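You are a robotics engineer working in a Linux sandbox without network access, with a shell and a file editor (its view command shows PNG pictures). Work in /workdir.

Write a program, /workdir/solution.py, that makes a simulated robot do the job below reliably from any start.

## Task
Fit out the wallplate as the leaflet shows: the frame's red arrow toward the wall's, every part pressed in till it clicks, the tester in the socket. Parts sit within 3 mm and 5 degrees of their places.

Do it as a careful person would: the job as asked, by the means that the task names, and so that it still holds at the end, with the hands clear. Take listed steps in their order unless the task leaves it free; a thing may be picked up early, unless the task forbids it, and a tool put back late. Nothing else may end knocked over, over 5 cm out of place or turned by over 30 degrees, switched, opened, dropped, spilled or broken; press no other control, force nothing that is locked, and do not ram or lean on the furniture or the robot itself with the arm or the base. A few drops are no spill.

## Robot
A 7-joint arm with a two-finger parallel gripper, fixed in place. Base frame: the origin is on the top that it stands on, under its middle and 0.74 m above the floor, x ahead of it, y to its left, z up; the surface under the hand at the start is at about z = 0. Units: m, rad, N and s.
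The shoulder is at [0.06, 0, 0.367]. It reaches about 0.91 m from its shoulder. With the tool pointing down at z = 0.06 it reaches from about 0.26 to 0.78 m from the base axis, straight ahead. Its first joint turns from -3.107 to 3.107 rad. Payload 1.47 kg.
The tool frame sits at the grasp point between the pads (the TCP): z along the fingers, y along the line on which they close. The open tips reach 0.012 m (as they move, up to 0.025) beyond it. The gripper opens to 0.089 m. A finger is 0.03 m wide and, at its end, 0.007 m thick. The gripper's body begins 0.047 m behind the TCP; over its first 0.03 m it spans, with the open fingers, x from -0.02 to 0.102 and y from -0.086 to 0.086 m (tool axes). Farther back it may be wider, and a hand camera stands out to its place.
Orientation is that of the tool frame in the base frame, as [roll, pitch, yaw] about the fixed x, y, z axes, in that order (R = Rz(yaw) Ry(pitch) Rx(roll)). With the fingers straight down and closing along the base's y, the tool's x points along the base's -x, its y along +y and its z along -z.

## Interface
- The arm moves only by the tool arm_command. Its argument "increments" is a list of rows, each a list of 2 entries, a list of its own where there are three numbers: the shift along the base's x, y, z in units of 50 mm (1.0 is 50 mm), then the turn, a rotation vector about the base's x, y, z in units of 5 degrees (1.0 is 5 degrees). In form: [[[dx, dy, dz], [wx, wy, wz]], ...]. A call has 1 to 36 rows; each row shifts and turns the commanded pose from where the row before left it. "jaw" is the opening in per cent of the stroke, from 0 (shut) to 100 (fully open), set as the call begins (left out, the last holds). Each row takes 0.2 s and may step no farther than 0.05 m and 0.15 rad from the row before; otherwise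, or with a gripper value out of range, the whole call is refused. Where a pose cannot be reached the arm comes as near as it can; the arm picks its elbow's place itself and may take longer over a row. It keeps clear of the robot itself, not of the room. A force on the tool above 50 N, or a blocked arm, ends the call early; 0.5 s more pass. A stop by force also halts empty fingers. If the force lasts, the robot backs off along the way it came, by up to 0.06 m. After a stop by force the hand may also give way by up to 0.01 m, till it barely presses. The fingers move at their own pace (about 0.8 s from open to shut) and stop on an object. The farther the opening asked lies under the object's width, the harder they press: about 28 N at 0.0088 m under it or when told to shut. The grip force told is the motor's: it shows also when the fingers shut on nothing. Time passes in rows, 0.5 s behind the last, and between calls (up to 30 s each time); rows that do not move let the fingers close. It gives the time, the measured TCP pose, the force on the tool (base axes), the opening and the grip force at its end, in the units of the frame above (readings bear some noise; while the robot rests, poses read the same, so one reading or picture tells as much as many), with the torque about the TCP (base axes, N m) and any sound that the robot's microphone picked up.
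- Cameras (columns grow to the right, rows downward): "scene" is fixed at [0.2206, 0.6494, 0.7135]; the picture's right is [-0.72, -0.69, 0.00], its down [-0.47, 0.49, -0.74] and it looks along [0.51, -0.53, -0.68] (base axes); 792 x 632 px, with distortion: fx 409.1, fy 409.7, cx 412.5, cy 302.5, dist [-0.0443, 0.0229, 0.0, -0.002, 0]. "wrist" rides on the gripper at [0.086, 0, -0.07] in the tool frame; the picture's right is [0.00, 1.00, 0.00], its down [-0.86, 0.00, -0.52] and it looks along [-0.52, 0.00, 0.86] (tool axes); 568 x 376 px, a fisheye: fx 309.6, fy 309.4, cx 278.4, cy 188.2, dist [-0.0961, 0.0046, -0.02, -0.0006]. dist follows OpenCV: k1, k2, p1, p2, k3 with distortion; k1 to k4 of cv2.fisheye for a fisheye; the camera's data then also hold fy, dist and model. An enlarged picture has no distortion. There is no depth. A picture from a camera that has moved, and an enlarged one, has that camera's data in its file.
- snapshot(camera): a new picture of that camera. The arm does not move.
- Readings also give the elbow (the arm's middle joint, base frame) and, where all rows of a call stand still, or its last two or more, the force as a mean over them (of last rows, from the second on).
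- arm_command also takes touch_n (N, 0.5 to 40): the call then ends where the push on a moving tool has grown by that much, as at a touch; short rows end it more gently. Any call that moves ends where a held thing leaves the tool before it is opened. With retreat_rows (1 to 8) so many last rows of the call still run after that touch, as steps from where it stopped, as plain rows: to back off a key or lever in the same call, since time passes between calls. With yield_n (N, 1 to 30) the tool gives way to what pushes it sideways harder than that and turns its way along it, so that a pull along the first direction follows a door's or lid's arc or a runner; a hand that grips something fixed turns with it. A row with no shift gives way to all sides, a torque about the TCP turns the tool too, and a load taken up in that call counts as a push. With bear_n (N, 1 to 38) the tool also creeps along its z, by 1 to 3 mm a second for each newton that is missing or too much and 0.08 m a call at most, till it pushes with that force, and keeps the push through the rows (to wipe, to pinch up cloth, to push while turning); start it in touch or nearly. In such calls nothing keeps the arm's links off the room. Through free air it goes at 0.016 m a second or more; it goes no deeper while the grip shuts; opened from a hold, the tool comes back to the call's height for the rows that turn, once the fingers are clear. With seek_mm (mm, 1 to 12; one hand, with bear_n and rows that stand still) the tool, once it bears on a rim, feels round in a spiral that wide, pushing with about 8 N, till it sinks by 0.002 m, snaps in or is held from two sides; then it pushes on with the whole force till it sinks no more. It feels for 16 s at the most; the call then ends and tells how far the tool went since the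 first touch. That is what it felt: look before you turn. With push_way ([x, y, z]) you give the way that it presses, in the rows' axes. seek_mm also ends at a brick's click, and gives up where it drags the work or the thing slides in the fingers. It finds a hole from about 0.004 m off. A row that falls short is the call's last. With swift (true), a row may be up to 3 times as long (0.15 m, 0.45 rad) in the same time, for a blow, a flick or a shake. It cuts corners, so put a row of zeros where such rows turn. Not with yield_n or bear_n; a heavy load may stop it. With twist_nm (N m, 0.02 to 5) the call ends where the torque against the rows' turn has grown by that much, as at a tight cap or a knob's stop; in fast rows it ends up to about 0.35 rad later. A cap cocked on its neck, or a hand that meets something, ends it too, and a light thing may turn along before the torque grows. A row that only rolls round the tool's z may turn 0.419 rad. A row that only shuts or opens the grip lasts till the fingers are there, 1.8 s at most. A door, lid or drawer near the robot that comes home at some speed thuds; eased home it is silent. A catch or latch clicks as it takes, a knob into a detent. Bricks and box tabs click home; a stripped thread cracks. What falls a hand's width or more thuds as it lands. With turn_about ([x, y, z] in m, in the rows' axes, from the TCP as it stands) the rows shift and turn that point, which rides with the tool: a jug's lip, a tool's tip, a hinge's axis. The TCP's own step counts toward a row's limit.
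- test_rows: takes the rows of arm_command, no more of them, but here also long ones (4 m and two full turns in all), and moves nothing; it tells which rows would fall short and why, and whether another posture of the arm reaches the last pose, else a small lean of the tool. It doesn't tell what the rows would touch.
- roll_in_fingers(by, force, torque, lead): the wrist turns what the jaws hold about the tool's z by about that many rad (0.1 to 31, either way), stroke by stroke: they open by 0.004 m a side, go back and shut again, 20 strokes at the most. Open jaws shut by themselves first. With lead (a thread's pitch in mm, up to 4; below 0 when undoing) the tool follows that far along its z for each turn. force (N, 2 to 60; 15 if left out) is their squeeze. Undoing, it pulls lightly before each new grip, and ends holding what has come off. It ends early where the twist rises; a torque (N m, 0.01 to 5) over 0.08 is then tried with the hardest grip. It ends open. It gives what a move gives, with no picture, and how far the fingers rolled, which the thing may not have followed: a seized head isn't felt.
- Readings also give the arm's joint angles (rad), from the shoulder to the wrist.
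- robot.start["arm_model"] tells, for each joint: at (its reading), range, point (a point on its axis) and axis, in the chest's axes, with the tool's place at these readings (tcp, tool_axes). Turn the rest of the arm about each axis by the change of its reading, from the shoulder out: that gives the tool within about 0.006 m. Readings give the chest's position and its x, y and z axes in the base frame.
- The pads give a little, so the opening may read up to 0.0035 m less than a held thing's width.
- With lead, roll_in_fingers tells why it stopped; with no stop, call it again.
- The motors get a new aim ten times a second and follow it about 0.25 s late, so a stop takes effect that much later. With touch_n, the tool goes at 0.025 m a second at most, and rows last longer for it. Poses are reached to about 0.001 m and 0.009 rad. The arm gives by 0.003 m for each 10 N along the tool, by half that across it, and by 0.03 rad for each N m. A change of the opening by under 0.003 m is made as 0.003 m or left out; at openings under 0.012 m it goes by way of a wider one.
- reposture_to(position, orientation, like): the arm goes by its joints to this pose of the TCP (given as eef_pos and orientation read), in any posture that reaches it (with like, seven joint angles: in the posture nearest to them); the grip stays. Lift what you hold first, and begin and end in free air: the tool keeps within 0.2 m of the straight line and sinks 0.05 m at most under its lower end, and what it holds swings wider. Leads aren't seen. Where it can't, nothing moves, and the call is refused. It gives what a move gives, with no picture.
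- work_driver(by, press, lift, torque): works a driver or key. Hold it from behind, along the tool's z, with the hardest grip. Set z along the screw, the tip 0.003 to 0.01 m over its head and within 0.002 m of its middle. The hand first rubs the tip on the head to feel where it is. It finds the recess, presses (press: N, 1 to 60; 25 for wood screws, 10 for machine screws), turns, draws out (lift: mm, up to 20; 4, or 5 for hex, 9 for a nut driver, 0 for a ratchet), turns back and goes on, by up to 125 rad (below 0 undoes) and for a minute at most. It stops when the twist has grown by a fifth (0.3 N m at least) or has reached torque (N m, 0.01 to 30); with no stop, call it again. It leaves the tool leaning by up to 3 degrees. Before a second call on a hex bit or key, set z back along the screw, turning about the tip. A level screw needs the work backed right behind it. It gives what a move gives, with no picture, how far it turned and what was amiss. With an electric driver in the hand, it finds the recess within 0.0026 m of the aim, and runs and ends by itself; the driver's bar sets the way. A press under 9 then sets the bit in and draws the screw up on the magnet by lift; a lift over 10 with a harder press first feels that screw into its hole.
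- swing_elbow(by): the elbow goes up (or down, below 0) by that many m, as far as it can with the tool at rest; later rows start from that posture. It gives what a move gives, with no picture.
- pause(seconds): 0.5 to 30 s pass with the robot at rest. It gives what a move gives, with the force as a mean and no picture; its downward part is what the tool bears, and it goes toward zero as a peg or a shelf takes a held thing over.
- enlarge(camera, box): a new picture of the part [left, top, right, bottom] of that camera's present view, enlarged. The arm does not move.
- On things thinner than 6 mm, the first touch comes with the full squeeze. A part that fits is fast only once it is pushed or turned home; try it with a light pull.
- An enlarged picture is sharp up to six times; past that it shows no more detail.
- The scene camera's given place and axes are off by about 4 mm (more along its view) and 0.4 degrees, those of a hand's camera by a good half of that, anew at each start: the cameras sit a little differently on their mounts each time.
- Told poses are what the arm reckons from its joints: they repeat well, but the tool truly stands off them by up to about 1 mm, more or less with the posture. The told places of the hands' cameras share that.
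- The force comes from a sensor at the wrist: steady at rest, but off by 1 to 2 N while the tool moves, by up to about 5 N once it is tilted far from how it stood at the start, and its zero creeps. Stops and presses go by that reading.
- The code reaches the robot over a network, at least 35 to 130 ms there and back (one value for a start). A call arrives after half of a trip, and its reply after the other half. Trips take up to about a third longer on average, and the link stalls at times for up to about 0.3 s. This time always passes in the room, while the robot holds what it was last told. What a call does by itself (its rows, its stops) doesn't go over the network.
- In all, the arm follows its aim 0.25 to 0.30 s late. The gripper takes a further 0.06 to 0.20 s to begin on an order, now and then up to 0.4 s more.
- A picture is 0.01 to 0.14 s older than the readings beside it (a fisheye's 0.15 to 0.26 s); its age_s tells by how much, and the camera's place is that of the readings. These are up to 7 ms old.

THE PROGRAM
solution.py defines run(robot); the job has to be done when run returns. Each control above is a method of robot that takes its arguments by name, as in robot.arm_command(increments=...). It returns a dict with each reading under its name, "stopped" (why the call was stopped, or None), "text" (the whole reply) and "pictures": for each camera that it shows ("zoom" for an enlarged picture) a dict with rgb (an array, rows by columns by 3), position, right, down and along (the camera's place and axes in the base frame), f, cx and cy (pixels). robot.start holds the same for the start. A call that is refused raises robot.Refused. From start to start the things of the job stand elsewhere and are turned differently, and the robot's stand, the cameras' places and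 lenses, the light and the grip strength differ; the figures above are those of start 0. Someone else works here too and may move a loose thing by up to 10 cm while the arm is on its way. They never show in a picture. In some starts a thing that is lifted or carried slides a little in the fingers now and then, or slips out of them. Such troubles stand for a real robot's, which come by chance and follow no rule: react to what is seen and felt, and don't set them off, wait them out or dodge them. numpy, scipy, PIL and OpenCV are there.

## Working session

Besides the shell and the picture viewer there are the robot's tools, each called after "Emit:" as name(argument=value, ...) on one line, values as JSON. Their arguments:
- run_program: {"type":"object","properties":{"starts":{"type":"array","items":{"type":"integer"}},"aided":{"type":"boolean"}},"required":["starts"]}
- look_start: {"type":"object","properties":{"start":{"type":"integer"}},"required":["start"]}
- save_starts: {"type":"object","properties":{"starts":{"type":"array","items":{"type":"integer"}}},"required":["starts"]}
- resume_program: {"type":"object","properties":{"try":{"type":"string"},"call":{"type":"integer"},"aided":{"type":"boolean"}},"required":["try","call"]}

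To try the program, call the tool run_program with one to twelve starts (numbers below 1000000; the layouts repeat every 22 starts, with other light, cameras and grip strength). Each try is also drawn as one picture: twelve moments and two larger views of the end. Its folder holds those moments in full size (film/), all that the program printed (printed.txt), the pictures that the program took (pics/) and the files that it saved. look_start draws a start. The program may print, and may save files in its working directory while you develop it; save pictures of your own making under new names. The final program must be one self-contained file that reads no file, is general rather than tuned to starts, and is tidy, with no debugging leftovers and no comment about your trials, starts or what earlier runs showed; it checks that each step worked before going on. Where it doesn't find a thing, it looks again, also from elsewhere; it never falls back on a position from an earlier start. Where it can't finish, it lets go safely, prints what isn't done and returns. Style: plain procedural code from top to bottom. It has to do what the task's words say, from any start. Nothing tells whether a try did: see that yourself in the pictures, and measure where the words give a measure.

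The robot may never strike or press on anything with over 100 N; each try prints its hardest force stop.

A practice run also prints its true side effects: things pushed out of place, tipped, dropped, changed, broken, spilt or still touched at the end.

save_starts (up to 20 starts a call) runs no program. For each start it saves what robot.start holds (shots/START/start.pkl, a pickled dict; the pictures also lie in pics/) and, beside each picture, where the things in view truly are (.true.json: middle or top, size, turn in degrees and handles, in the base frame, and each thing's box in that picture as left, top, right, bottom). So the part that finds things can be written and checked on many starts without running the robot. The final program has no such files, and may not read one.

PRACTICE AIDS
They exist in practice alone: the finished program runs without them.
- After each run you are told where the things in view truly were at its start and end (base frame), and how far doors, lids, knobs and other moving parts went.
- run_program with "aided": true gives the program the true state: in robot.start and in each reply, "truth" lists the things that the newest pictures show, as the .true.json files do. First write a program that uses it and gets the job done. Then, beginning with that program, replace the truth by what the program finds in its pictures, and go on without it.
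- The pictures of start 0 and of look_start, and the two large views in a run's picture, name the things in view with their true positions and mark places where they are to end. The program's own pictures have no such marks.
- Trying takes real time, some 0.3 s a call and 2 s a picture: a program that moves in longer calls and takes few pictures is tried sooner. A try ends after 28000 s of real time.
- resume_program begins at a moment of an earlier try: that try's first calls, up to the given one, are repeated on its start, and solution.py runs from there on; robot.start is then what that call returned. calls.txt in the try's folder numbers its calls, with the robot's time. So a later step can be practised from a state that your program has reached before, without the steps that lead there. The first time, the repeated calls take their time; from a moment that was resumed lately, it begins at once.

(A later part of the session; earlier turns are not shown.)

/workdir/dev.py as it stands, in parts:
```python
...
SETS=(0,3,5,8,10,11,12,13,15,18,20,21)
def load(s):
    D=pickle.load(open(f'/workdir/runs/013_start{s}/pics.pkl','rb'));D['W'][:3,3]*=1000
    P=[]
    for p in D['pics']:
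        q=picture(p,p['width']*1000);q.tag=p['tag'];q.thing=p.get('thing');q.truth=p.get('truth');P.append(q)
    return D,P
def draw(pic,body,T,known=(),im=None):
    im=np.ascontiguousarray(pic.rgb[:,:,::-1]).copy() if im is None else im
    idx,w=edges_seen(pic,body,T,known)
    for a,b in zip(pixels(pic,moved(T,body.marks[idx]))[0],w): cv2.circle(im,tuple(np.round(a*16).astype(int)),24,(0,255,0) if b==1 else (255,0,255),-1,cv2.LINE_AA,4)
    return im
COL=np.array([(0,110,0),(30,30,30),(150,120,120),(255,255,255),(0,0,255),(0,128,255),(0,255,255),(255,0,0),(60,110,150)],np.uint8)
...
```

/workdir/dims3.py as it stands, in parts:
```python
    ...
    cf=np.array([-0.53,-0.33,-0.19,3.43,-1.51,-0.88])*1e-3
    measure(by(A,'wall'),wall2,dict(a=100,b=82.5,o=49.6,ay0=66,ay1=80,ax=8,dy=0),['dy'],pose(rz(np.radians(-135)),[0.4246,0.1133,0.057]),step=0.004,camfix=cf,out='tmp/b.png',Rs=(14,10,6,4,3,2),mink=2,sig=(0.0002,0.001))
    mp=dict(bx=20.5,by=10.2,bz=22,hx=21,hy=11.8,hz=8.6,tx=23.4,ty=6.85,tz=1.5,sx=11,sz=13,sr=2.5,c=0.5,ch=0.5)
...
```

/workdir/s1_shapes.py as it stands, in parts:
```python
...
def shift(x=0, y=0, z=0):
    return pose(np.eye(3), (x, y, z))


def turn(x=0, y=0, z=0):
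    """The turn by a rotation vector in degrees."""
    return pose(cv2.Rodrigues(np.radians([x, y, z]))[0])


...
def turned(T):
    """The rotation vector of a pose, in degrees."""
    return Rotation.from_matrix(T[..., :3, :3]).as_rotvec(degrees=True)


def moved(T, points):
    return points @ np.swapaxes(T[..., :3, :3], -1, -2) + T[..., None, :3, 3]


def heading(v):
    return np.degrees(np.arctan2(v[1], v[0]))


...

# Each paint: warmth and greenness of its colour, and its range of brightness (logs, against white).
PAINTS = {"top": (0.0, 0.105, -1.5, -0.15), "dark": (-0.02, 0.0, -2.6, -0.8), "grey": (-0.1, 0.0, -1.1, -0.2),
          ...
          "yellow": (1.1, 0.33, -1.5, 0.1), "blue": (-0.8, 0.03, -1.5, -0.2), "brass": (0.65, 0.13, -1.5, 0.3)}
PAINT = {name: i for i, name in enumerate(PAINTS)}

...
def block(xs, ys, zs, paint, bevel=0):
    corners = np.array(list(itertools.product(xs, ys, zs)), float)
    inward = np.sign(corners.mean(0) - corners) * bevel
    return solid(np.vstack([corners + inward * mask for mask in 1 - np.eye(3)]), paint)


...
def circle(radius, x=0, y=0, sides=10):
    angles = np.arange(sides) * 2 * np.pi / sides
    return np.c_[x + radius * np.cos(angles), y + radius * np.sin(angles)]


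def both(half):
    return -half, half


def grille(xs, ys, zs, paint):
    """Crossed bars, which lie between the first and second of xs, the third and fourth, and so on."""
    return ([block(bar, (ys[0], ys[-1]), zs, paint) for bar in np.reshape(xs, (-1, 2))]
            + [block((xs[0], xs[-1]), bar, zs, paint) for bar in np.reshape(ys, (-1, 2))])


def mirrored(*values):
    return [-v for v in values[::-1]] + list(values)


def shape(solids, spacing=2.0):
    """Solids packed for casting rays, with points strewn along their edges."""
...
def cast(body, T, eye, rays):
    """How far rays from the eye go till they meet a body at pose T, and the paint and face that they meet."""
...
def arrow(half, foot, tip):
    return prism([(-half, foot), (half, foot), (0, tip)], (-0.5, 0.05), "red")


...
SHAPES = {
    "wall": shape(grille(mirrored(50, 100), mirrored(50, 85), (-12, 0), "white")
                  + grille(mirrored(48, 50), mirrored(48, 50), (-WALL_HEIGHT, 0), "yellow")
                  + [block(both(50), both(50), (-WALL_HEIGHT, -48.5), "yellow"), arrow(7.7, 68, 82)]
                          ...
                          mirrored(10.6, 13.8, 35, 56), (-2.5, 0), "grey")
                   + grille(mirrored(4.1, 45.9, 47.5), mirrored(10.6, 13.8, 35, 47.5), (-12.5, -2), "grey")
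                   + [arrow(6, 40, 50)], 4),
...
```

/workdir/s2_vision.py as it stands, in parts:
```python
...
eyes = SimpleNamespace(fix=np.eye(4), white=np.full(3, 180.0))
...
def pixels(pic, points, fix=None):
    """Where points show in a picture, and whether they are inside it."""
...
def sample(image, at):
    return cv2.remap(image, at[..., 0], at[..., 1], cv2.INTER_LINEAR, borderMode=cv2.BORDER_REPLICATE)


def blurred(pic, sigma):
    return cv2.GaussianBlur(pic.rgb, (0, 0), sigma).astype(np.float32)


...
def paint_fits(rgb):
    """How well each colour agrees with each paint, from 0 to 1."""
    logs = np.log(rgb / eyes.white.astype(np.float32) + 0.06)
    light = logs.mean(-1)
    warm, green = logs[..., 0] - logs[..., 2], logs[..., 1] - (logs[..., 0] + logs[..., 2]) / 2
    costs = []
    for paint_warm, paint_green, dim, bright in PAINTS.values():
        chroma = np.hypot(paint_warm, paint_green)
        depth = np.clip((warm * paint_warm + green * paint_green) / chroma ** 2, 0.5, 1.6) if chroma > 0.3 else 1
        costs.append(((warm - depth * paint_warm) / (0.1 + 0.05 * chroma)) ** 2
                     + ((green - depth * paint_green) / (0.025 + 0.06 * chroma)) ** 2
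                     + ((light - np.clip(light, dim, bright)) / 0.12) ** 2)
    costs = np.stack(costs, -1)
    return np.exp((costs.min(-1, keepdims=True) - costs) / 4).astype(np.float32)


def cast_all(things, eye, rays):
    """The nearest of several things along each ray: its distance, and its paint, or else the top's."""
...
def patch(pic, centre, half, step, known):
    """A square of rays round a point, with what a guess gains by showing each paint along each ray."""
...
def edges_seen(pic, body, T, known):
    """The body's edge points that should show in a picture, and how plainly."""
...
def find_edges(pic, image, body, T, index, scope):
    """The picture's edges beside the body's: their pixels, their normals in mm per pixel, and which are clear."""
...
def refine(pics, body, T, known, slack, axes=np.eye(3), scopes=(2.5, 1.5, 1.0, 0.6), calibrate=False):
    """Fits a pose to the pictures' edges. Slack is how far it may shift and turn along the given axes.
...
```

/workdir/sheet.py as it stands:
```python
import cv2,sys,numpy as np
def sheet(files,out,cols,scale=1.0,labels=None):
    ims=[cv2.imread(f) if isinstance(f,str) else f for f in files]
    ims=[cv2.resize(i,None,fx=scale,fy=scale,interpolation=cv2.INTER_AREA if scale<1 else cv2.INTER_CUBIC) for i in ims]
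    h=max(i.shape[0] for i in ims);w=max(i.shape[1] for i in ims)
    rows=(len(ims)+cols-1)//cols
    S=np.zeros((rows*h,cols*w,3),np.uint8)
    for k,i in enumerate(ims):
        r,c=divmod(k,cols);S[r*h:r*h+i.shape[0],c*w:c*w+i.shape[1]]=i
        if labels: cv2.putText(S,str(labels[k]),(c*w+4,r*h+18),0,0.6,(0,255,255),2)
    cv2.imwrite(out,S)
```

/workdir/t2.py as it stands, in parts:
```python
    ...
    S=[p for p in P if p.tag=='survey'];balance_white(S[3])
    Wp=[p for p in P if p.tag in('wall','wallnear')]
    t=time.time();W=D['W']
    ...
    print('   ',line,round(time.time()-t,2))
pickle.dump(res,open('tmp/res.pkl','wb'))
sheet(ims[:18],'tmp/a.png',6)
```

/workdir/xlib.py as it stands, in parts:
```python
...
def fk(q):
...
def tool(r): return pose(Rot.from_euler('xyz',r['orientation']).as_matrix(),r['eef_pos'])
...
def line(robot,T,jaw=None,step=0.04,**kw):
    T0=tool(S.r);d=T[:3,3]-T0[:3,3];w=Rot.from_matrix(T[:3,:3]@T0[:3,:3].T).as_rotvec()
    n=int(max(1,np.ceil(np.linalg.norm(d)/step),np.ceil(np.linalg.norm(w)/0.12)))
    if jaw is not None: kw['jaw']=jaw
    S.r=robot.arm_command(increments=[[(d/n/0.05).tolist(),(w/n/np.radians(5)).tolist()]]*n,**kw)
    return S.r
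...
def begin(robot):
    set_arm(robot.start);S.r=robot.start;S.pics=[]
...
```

View /workdir/tmp/a.png

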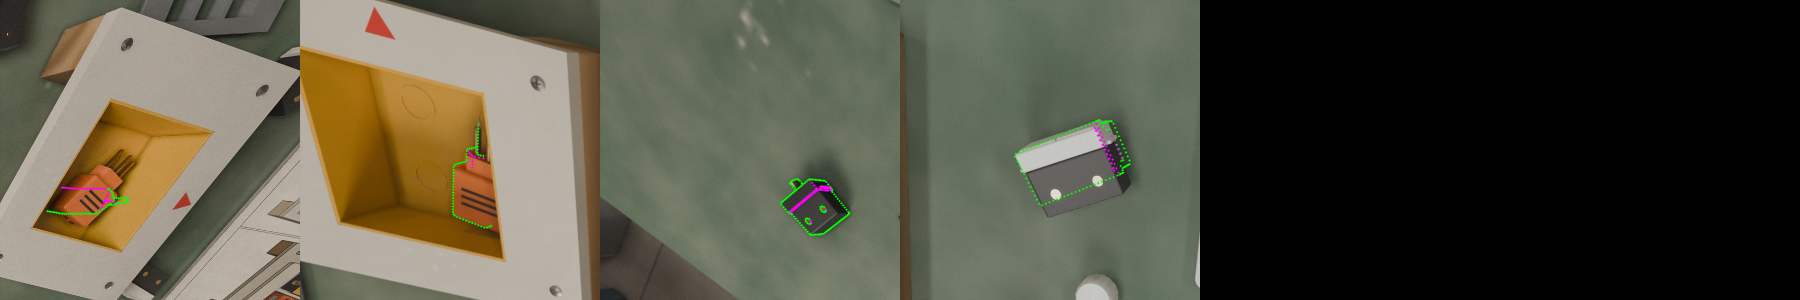

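```bash
cd /workdir && cat > t3.py <<'EOF'
from dev import *
res=pickle.load(open('tmp/res.pkl','rb'));ims=[]
S={k:[] for k in list(PAINTS)+['box','wood','wall']}
for s in SETS:
    D,P=load(s);r=res[s];eyes.fix=r['fix'];eyes.white=r['white'];known=[(SHAPES['wall'],r['W'])]
    items=[(P[i],k,T) for i,(k,T,q) in r['parts'].items() if q>0.6]+[(p,'wall',r['W']) for p in P if p.tag=='wallnear']
    for p,k,T in items:
        body=SHAPES[k];step=body.radius/50
        v=patch(p,moved(T,body.middle[None])[0],body.radius,step,[] if k=='wall' else known)
        d=cast(body,T,v.eye,v.rays.reshape(-1,3))[1].reshape(v.seen.shape)
        if k!='wall': d[(d<0)&(cast_all(known,v.eye,v.rays.reshape(-1,3))[1].reshape(d.shape)==0)]=0
        rgb=sample(blurred(p,1.2),pixels(p,v.eye+v.rays*100)[0]);L=np.log(rgb/eyes.white+0.06)
        F=np.stack([L[...,0]-L[...,2],L[...,1]-(L[...,0]+L[...,2])/2,L.mean(-1)],-1)
        for n,i in PAINT.items():
            m=(cv2.erode((d==i).astype(np.uint8),np.ones((3,3)))>0)&v.seen
            if k=='wall': n={'yellow':'box','brass':'wood','white':'wall'}.get(n,n)
            if m.sum()>5: S[n].append(F[m][np.random.randint(m.sum(),size=60)])
    if s in (5,13,20):
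        ims+=[draw(p,SHAPES['wall'],r['W']) for p in P if p.tag=='wallnear'][:2]
for n,v in S.items():
    v=np.vstack(v);print(n,*[np.percentile(v[:,j],[2,15,50,85,98]).round(2) for j in range(3)])
sheet(ims[:3],'tmp/a.png',3)
im=np.full((600,1100,3),255,np.uint8)
cs=dict(zip(PAINTS,COL.tolist()));cs.update(white=(200,0,200),box=(0,190,190),wood=(120,170,120),wall=(250,150,250))
for n,v in S.items():
    for w,g,l in np.vstack(v)[::3]: cv2.circle(im,(int(400+w*300),int(300-g*500)),1,cs[n],-1)
for x in np.arange(-1,2.3,0.5): cv2.putText(im,'%g'%x,(int(400+x*300),590),0,0.5,(0,0,0))
for y in np.arange(-0.5,0.6,0.25): cv2.putText(im,'%g'%y,(0,int(300-y*500)),0,0.5,(0,0,0))
sheet(['tmp/a.png',im],'tmp/b.png',1,0.9)
EOF
python3 t3.py
```

```text
top [-0.03 -0.01  0.01  0.03  0.07] [0.07 0.09 0.1  0.12 0.14] [-1.17 -0.81 -0.59 -0.44 -0.31]
dark [-0.05 -0.03 -0.01  0.02  0.07] [-0.02 -0.01 -0.    0.02  0.07] [-1.56 -1.23 -0.98 -0.8  -0.66]
grey [-0.3  -0.07 -0.04  0.01  0.11] [-0.01 -0.01  0.    0.01  0.04] [-1.16 -0.79 -0.39 -0.2  -0.02]
white [-0.07 -0.03 -0.    0.05  0.16] [-0.02 -0.01 -0.    0.01  0.04] [-0.57 -0.28 -0.02  0.15  0.23]
red [0.58 0.76 0.95 1.3  1.63] [-0.43 -0.38 -0.33 -0.29 -0.23] [-1.52 -1.17 -0.74 -0.42 -0.35]
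orange [0.51 0.58 0.85 1.29 1.6 ] [-0.09 -0.07 -0.05  0.07  0.19] [-1.29 -0.96 -0.41 -0.17 -0.12]
yellow [0.35 0.44 0.68 0.89 1.38] [0.07 0.1  0.18 0.28 0.44] [-1.19 -0.51 -0.22 -0.15 -0.05]
blue [-0.82 -0.76 -0.63 -0.56 -0.39] [0.   0.02 0.04 0.08 0.1 ] [-1.23 -0.89 -0.53 -0.31 -0.25]
brass [0.09 0.36 0.62 0.69 0.74] [0.01 0.06 0.13 0.15 0.18] [-1.32 -1.02 -0.66 -0.24  0.16]
box [0.52 0.71 1.04 1.96 2.41] [0.03 0.13 0.24 0.63 0.83] [-1.41 -1.21 -0.66 -0.39 -0.26]Traceback (most recent call last):
  File "/workdir/t3.py", line 21, in <module>
    v=np.vstack(v);print(n,*[np.percentile(v[:,j],[2,15,50,85,98]).round(2) for j in range(3)])
    return _nx.concatenate(arrs, 0, dtype=dtype, casting=casting)
           ~~~~~~~~~~~~~~~^^^^^^^^^^^^^^^^^^^^^^^^^^^^^^^^^^^^^^^
ValueError: need at least one array to concatenate
```

View /workdir/tmp/b.png

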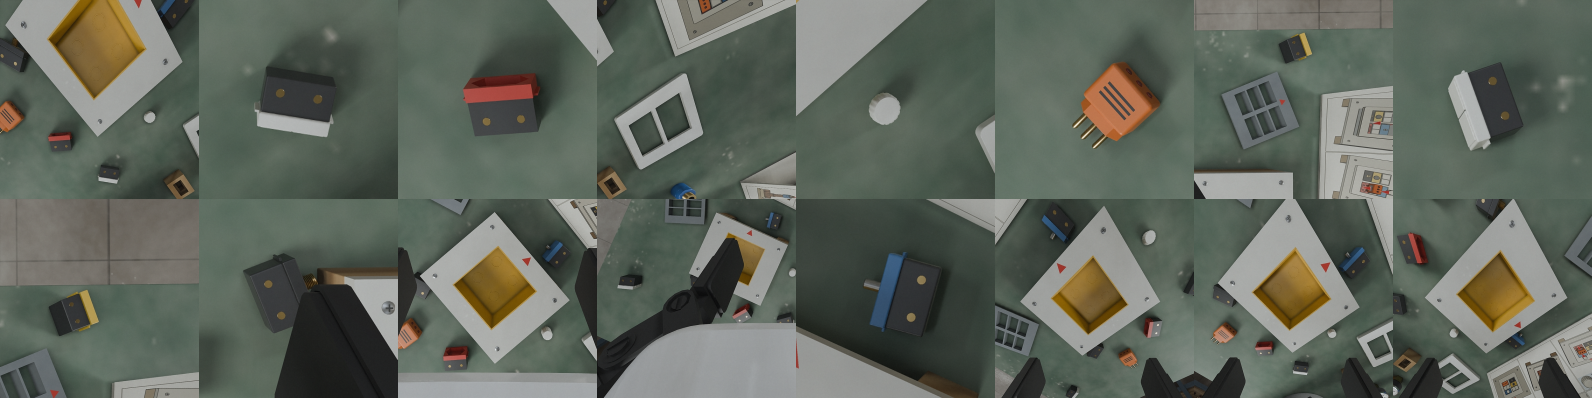

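```bash
cd /workdir && sed -i "s/^for n,v in S.items():/for n,v in [x for x in S.items() if x[1]]:/" t3.py && python3 t3.py | tail -1
```

```text
wall [-0.05 -0.02 -0.    0.04  0.05] [-0.01 -0.01 -0.    0.01  0.01] [-0.21 -0.13 -0.05  0.08  0.16]
```

View /workdir/tmp/b.png

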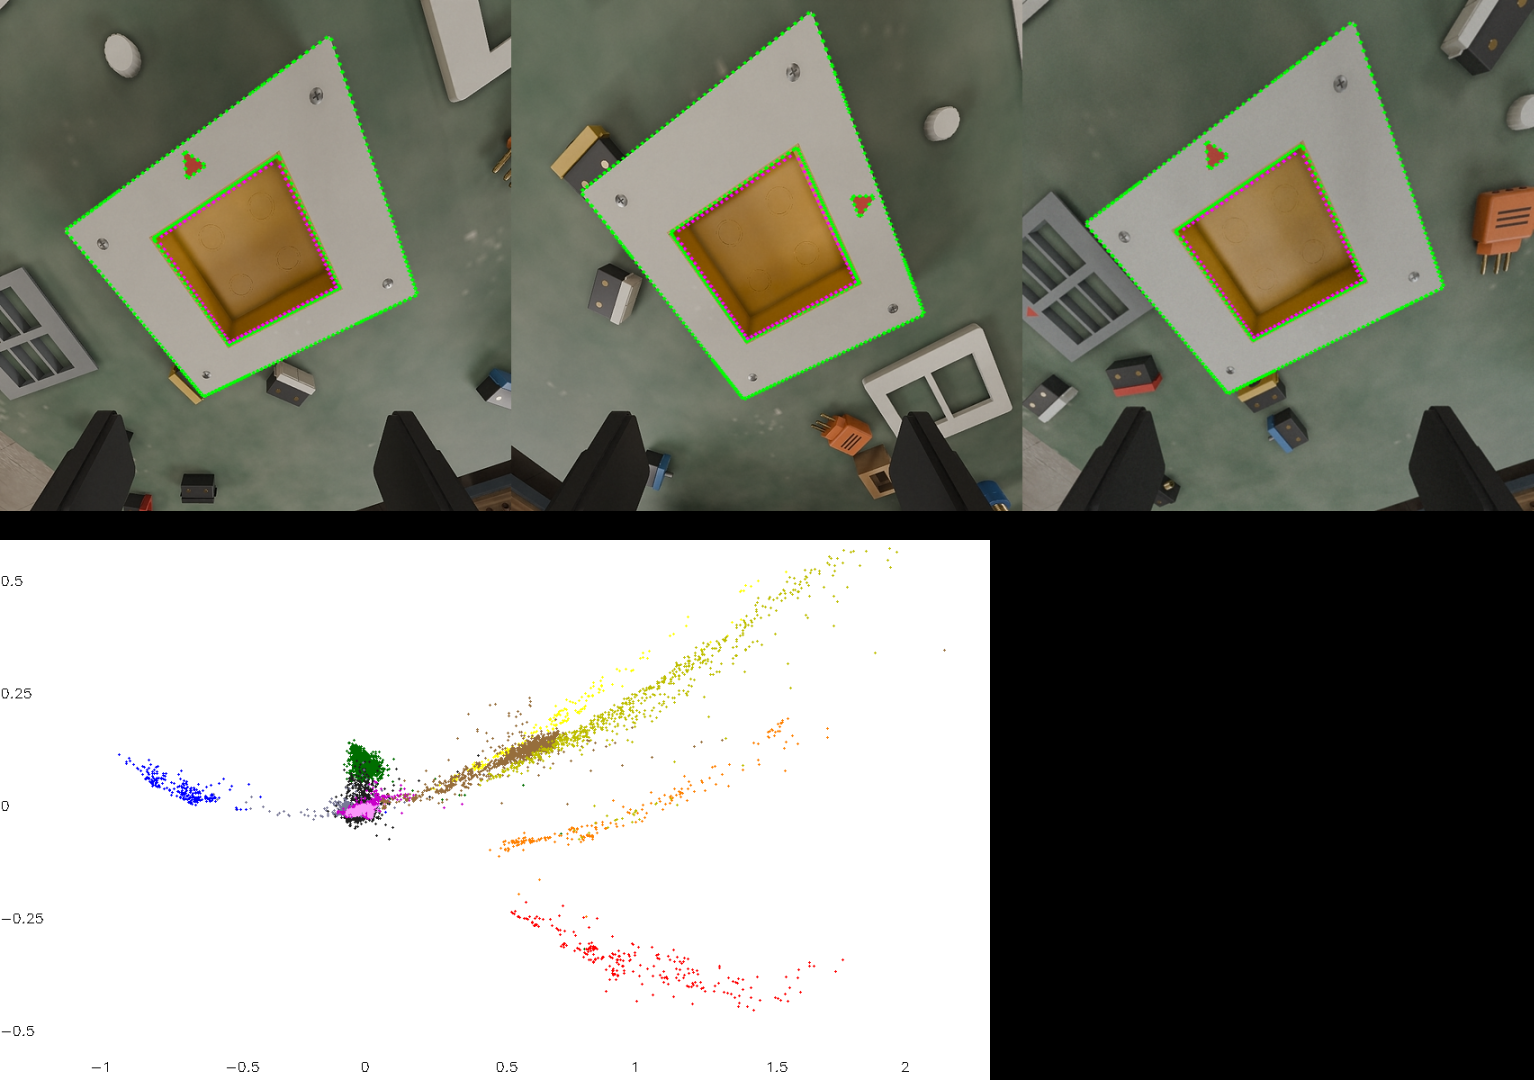

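```bash
cd /workdir && python3 - <<'EOF'
import re
s=open('s1_shapes.py').read()
a=s.index('# Each paint');b=s.index('PAINT = {')
s=s[:a]+'''# Each paint: its range of warmth, its greenness at both ends of that, and its range of brightness.
# All are logarithms of the colour against white.
PAINTS = {
    "top": ((-0.04, 0.08), (0.115, 0.09), (-1.6, -0.2)),
    "dark": ((-0.06, 0.08), (0.0, 0.0), (-3.0, -0.65)),
    "grey": ((-0.12, 0.03), (0.0, 0.0), (-1.1, -0.1)),
    "white": ((-0.05, 0.12), (-0.005, 0.01), (-0.45, 0.7)),
    "red": ((0.45, 1.8), (-0.25, -0.45), (-1.9, -0.1)),
    "orange": ((0.45, 1.7), (-0.11, 0.14), (-1.4, 0.2)),
    "yellow": ((0.4, 2.4), (0.05, 0.77), (-1.6, 0.2)),
    "blue": ((-1.1, -0.35), (0.11, 0.0), (-1.5, -0.1)),
    "brass": ((0.15, 0.8), (0.02, 0.17), (-1.6, 0.4)),
}
'''+s[b:]
open('s1_shapes.py','w').write(s)
s=open('s2_vision.py').read()
a=s.index('    costs = []');b=s.index('    return np.exp((costs')
s=s[:a]+'''    costs = np.stack([((warm - np.clip(warm, *warmth)) / 0.08) ** 2
                      + ((green - np.interp(warm, warmth, greenness)) / (0.025 + 0.02 * abs(warm))) ** 2
                      + ((light - np.clip(light, *brightness)) / 0.12) ** 2
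                      for warmth, greenness, brightness in PAINTS.values()], -1)
'''+s[b:]
open('s2_vision.py','w').write(s)
EOF
cat > t4.py <<'EOF'
from dev import *
res=pickle.load(open('tmp/res.pkl','rb'))
def wall(a,b,o,t):
    return shape(grille(mirrored(o, a), mirrored(o, b), (-t, 0), "white")+[block(both(o),both(o),(-40,-0.01),'yellow'),arrow(7.7,68,82)],4)
data={s:[p for p in load(s)[1] if p.tag in('wall','wallnear')] for s in SETS}
def run_(a,b,o,t,h):
    B=wall(a,b,o,t);E={k:[] for k in('a','b','ox','oy','t')};fx=[];os_=[]
    for s in SETS:
        r=res[s];eyes.fix=np.eye(4);W=shift(*r['W'][:2,3],h)@turn(z=heading(r['W'][:3,0]))
        W,q=refine(data[s],B,W,[],(5,5,0.001,0.001,0.001,5),scopes=(4,2,1.2,0.8),calibrate=True);fx.append(eyes.fix[:3,3]);os_.append(q)
        for p in data[s]:
            if p.tag!='wallnear':continue
            idx,w=edges_seen(p,B,W,[]);idx=idx[w==1];spot,n,cl=find_edges(p,np.log(blurred(p,1)+20),B,W,idx,1.5);M=B.marks[idx]
            at=pixels(p,moved(W,M))[0]
            for key,sel,ax in (('a',abs(abs(M[:,0])-a)<.01,0),('b',abs(abs(M[:,1])-b)<.01,1),('ox',(abs(abs(M[:,0])-o)<.01)&(abs(M[:,1])<o),0),('oy',(abs(abs(M[:,1])-o)<.01)&(abs(M[:,0])<o),1)):
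                sel=sel&cl&(M[:,2]>-1)
                if not sel.any():continue
                d=np.zeros_like(M);d[:,ax]=np.sign(M[:,ax]);g=((pixels(p,moved(W,M+d))[0]-at)*n).sum(1)
                E[key]+=list((((spot-at)*n).sum(1)/g)[sel&(abs(g)>0.3)])
    print((a,b,o,t,h),{k:np.percentile(v,[20,50,80]).round(2).tolist() for k,v in E.items() if v},'fix',np.mean(fx,0).round(2),np.std(fx,0).round(2),np.round(np.mean(os_),2))
run_(100,85,50,12,52.5);run_(100,85,50.3,10,52.5);run_(100,85,50,12,52)
D,P=load(5);p=[p for p in P if p.tag=='wallnear'][0];q=[p for p in load(3)[1] if 'tester' in p.tag][0];q2=[p for p in load(11)[1] if 'tester' in p.tag][0]
sheet([cv2.resize(p.rgb[130:300,150:400,::-1],None,fx=3,fy=3),q.rgb[:,:,::-1].copy()],'tmp/a.png',2)
EOF
python3 t4.py
```

```text
(100, 85, 50, 12, 52.5) {'a': [-0.09, 0.06, 0.4], 'b': [-0.05, 0.09, 0.41], 'ox': [-0.68, -0.3, -0.04], 'oy': [-0.63, -0.12, 0.82]} fix [ 0.    0.32 -0.22] [1.05 1.3  1.9 ] 0.67
(100, 85, 50.3, 10, 52.5) {'a': [-0.09, 0.04, 0.43], 'b': [-0.06, 0.07, 0.43], 'ox': [-1.05, -0.61, -0.31], 'oy': [-0.84, -0.41, 0.56]} fix [-0.03  0.19 -0.24] [0.93 1.58 1.89] 0.57
(100, 85, 50, 12, 52) {'a': [-0.08, 0.07, 0.42], 'b': [-0.04, 0.09, 0.44], 'ox': [-0.67, -0.3, -0.03], 'oy': [-0.6, -0.12, 0.75]} fix [ 0.05 -0.14  0.16] [1.09 1.58 1.88] 0.64/workdir/t4.py:19: RuntimeWarning: divide by zero encountered in divide
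  E[key]+=list((((spot-at)*n).sum(1)/g)[sel&(abs(g)>0.3)])
```

View /workdir/tmp/a.png

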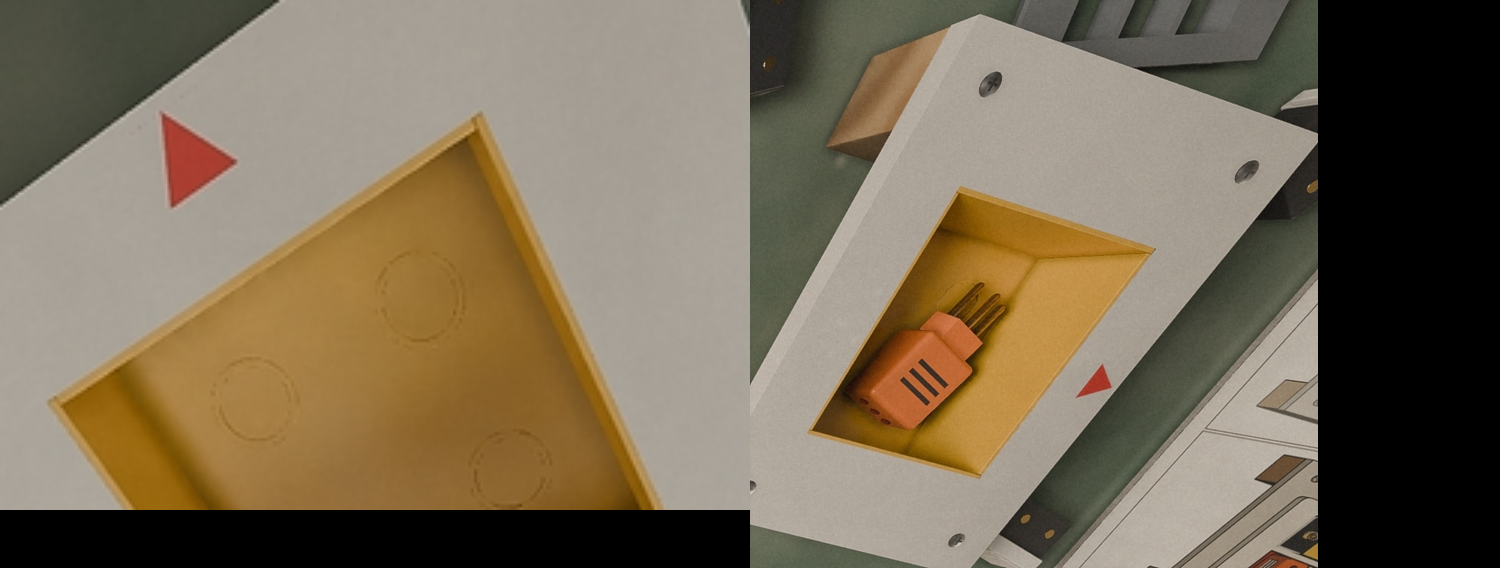

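```bash
cd /workdir && cat > t5.py <<'EOF'
from dev import *
res=pickle.load(open('tmp/res.pkl','rb'))
B=shape([block(both(100),both(85),(-12,0),'white')],4)
prof={k:[] for k in range(4)};fx=[];ims=[]
for s in SETS:
    D,P=load(s);V=[p for p in P if p.tag in('wall','wallnear')]
    r=res[s];eyes.fix=np.eye(4);W=shift(*r['W'][:2,3],52.5)@turn(z=heading(r['W'][:3,0]))
    W,q=refine(V,B,W,[],(5,5,0.001,0.001,0.001,5),scopes=(4,2,1.2,0.8),calibrate=True);print(s,W[:2,3].round(1),round(heading(W[:3,0]),2),round(q,2),eyes.fix[:3,3].round(1),turned(eyes.fix).round(2))
    t=np.arange(44,56,0.1);u=np.arange(-35,35,1.0)
    for p in V:
        if p.tag!='wallnear':continue
        for k in range(4):
            X=np.stack(np.broadcast_arrays(t[:,None],u[None],0*u[None]),-1)
            prof[k].append(sample(p.rgb,pixels(p,moved(W@turn(z=90*k),X))[0]).mean(1)/eyes.white)
    S=[p for p in P if p.tag=='survey']
    if s in (0,5,10,18,21,3):
      for p in S[:2]:
        X=np.stack(np.broadcast_arrays(np.arange(-250,250,1.5)[None],np.arange(250,-250,-1.5)[:,None],np.array(100.)),-1)
        at,ins=pixels(p,X);im=(np.clip(sample(p.rgb,at)*1.8,0,255)*ins[...,None]).astype(np.uint8)[...,::-1].copy()
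        for g in range(-200,250,100):
            c=int((g+250)/1.5);cv2.line(im,(c,0),(c,400),(0,255,255) if g else (0,0,255));c=int((250-g)/1.5);cv2.line(im,(0,c),(400,c),(0,255,255) if g else (0,0,255))
        ims.append(im)
for k in range(4):
    m=np.mean(prof[k],0);g=np.linalg.norm(np.diff(np.log(m+.1),axis=0),axis=1);pk=[i for i in range(1,len(g)-1) if g[i]>g[i-1] and g[i]>g[i+1] and g[i]>0.01];print(k,[(round(t[i]+.05,2),round(g[i],3)) for i in pk])
sheet(ims,'tmp/a.png',6,0.85)
EOF
python3 t5.py
```

```text
0 [495.1 184.7] -135.04 0.93 [ 0.3 -0.7 -0.1] [-0.15 -0.14 -0.23]
3 [ 479.5 -269.5] 179.93 0.78 [ 0.7 -1.5  1. ] [ 0.16 -0.06 -0.2 ]
5 [495.3 113.7] -135.03 0.76 [-0.7 -0.8 -2.3] [-0.14  0.32 -0.15]
8 [566.  183.5] -135.21 0.77 [-1.6  0.1 -3.1] [0.22 0.01 0.19]
10 [ 380.1 -270.3] 179.92 0.79 [1.3 1.9 1.3] [-0.01  0.07 -0.15]
11 [495.  113.9] -135.15 0.72 [-1.3 -1.4 -2.2] [0.03 0.04 0.24]
12 [ 378.7 -271.1] 179.81 0.64 [2.7 0.8 0.7] [ 0.07 -0.11  0.1 ]
13 [494.4 112.9] -134.92 0.79 [-3.1  2.6  0.7] [-0.05  0.16  0.21]
15 [600.6 219.9] -135.01 0.83 [-0.3  0.3 -1.3] [-0.23 -0.26  0.07]
18 [423.6 112.7] -135.02 0.77 [-0.7 -0.9  0.4] [ 0.18 -0.04  0.06]
20 [ 478.9 -220. ] 179.84 0.79 [1.4 1.9 5. ] [-0.18 -0.22  0.04]
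21 [ 183.4 -494.6] 134.88 0.89 [ 0.7 -0.9  1.1] [-0.11  0.09  0.17]
0 [(np.float64(49.75), np.float64(0.103)), (np.float64(51.75), np.float64(0.037))]
1 [(np.float64(49.45), np.float64(0.025)), (np.float64(51.65), np.float64(0.036))]
2 [(np.float64(44.75), np.float64(0.011)), (np.float64(44.95), np.float64(0.011)), (np.float64(48.25), np.float64(0.011)), (np.float64(49.65), np.float64(0.089)), (np.float64(51.75), np.float64(0.032))]
3 [(np.float64(49.75), np.float64(0.111)), (np.float64(51.85), np.float64(0.031))]
```

View /workdir/tmp/a.png

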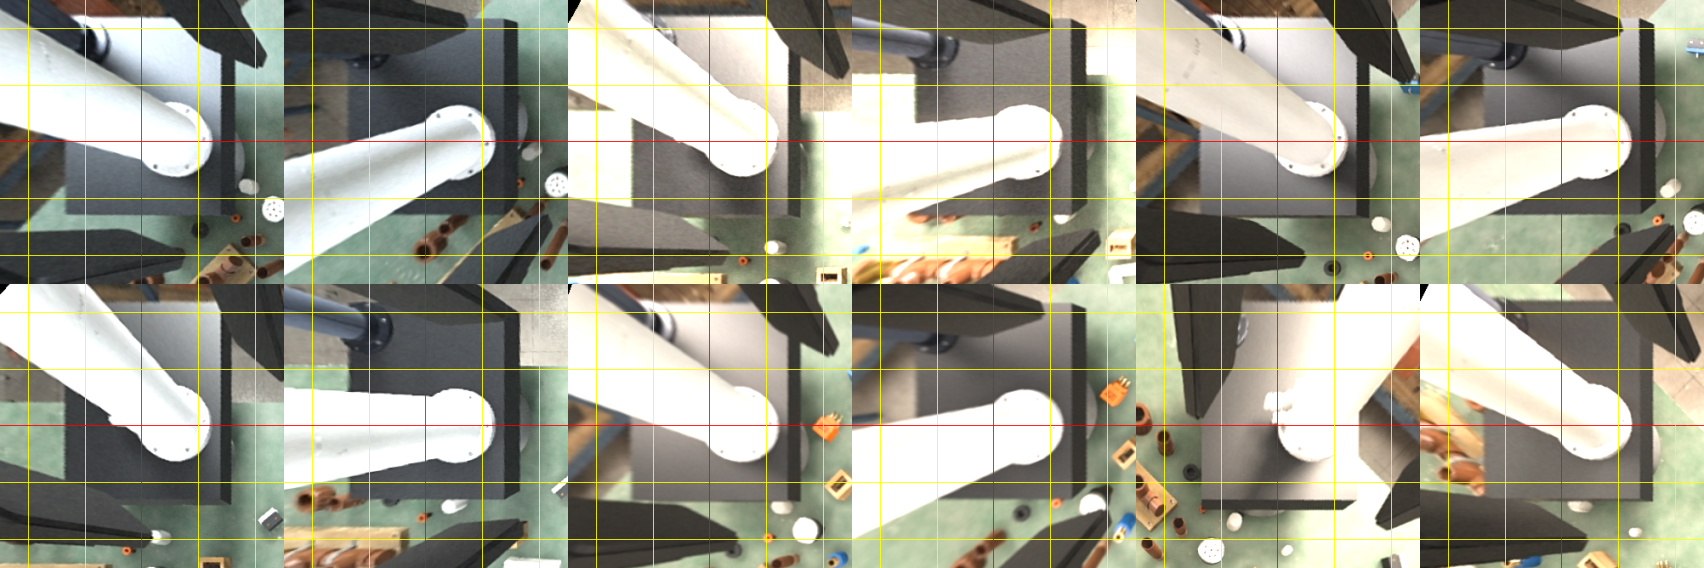

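```bash
cd /workdir
python3 - <<'EOF'
s=open('/workdir/s1_shapes.py').read()
s=s.replace("grille(mirrored(50, 100), mirrored(50, 85), (-12, 0)","grille(mirrored(51.7, 100), mirrored(51.7, 85), (-12, 0)").replace("grille(mirrored(48, 50), mirrored(48, 50), (-WALL","grille(mirrored(49.7, 51.7), mirrored(49.7, 51.7), (-WALL").replace("mirrored(4.1, 45.9, 47.5), mirrored(10.6, 13.8, 35, 47.5)","mirrored(4.1, 45.9, 49.3), mirrored(10.6, 13.8, 35, 49.3)")
open('/workdir/s1_shapes.py','w').write(s)
EOF
cat > x8.py <<'EOF'
def goq(robot,q):
    T=fk(np.array(q,float))[0][0];t=S.r['t']
    try: S.r=robot.reposture_to(position=T[:3,3].tolist(),orientation=Rot.from_matrix(T[:3,:3]).as_euler('xyz').tolist(),like=list(map(float,q)))
    except robot.Refused as x: print(np.round(q,2),'refused',x);return
    print(np.round(q,2),round(S.r['t']-t,1),(np.array(S.r['joint angles'])-q).round(2),S.r['elbow'],S.r['stopped'])
def run(robot):
    begin(robot)
    u=tool(S.r);u[2,3]=0.36;line(robot,u)
    for a in (0,-30,-45,-60,-75,-90,-105,-120,-60,0):
        goq(robot,[np.radians(a),-0.67,0,2.56,0,1.257,0])
    goq(robot,[0,-0.67,0,2.56,0,1.257,2.8]);goq(robot,[0,-0.67,0,2.56,0,1.257,-2.8])
    goq(robot,[-0.7,-0.3,0,2.2,1.4,1.0,0]);goq(robot,[-0.7,-0.3,0,2.2,-1.4,1.0,0])
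EOF
cat xlib.py x8.py > solution.py
```

```text
(no output)
```

Emit:
run_program(starts=[10], aided=true)

```text
start 10: the program ran to its end; ended at 35 s after 15 calls; force stops 0; side effects: none; picture: runs/014_start10/film.png
truly, at the start (base frame, m): grey support frame middle [0.591, -0.333, 0.006], turned -158.0 degrees; white switch module middle [0.643, -0.067, 0.011], turned -161.0 degrees; white switch module middle [0.197, -0.146, 0.011], turned -140.0 degrees; blue dimmer module middle [0.347, -0.391, 0.012], turned 99.0 degrees; yellow bell push module middle [0.707, -0.399, 0.011], turned 20.0 degrees; black aerial module middle [0.467, -0.16, 0.012], turned 22.0 degrees; red socket module middle [0.314, -0.116, 0.011], turned 54.0 degrees; white cover plate middle [0.114, -0.379, 0.006], turned 86.0 degrees; white dimmer knob middle [0.235, -0.279, 0.008], turned 83.0 degrees; orange socket tester middle [0.413, -0.062, 0.011], turned -4.0 degrees; leaflet middle [0.409, -0.546, 0.133], turned 178.0 degrees
truly, at the end (base frame, m): grey support frame middle [0.591, -0.333, 0.006], turned -158.0 degrees; white switch module middle [0.643, -0.067, 0.011], turned -161.0 degrees; white switch module middle [0.197, -0.146, 0.011], turned -140.0 degrees; blue dimmer module middle [0.347, -0.391, 0.012], turned 99.0 degrees; yellow bell push module middle [0.707, -0.399, 0.011], turned 20.0 degrees; black aerial module middle [0.467, -0.16, 0.012], turned 22.0 degrees; red socket module middle [0.314, -0.116, 0.011], turned 54.0 degrees; white cover plate middle [0.114, -0.379, 0.006], turned 86.0 degrees; white dimmer knob middle [0.235, -0.279, 0.008], turned 83.0 degrees; orange socket tester middle [0.413, -0.062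, 0.011], turned -4.0 degrees
[ 0.   -0.67  0.    2.56  0.    1.26  0.  ] 3.8 [ 0. -0. -0.  0. -0. -0.  0.] [-0.0819, -0.001, 0.6292] None
[-0.52 -0.67  0.    2.56  0.    1.26  0.  ] 1.6 [ 0.01 -0.   -0.01  0.   -0.    0.    0.01] [-0.0641, 0.0678, 0.6288] None
[-0.79 -0.67  0.    2.56  0.    1.26  0.  ] 1.1 [ 0.    0.   -0.01  0.    0.    0.   -0.  ] [-0.0399, 0.0989, 0.6292] None
[-1.05 -0.67  0.    2.56  0.    1.26  0.  ] 1.1 [ 0.02 -0.   -0.03  0.   -0.01  0.    0.  ] [-0.0149, 0.1202, 0.6289] None
[-1.31 -0.67  0.    2.56  0.    1.26  0.  ] refused it found no way there; nothing moved
[-1.57 -0.67  0.    2.56  0.    1.26  0.  ] 1.5 [ 0.04 -0.   -0.03  0.   -0.02 -0.    0.02] [0.053, 0.1411, 0.6289] None
[-1.83 -0.67  0.    2.56  0.    1.26  0.  ] 1.2 [-0.03 -0.    0.02  0.    0.02  0.   -0.02] [0.101, 0.135, 0.629] None
[-2.09 -0.67  0.    2.56  0.    1.26  0.  ] 1.0 [ 0.05 -0.   -0.05  0.   -0.03  0.    0.03] [0.1219, 0.1272, 0.6289] None
[-1.05 -0.67  0.    2.56  0.    1.26  0.  ] 2.1 [ 0.03 -0.   -0.02  0.   -0.02 -0.    0.02] [-0.015, 0.1212, 0.629] None
[ 0.   -0.67  0.    2.56  0.    1.26  0.  ] 2.0 [-0.    0.    0.01  0.   -0.    0.    0.  ] [-0.0811, 0.0001, 0.6289] None
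[ 0.   -0.67  0.    2.56  0.    1.26  2.8 ] 3.9 [ 0. -0. -0.  0.  0.  0.  0.] [-0.081, -0.0009, 0.6291] None
[ 0.   -0.67  0.    2.56  0.    1.26 -2.8 ] 7.1 [ 0.06 -0.   -0.04  0.   -0.03  0.    0.03] [-0.081, -0.0099, 0.629] None
[-0.7 -0.3  0.   2.2  1.4  1.   0. ] 3.9 [ 0.05 -0.   -0.04  0.   -0.01 -0.01  0.  ] [0.029, 0.0201, 0.6619] None
[-0.7 -0.3  0.   2.2 -1.4  1.   0. ] 3.9 [-0.02  0.    0.02 -0.    0.   -0.01 -0.01] [0.0332, 0.025, 0.662] None
```

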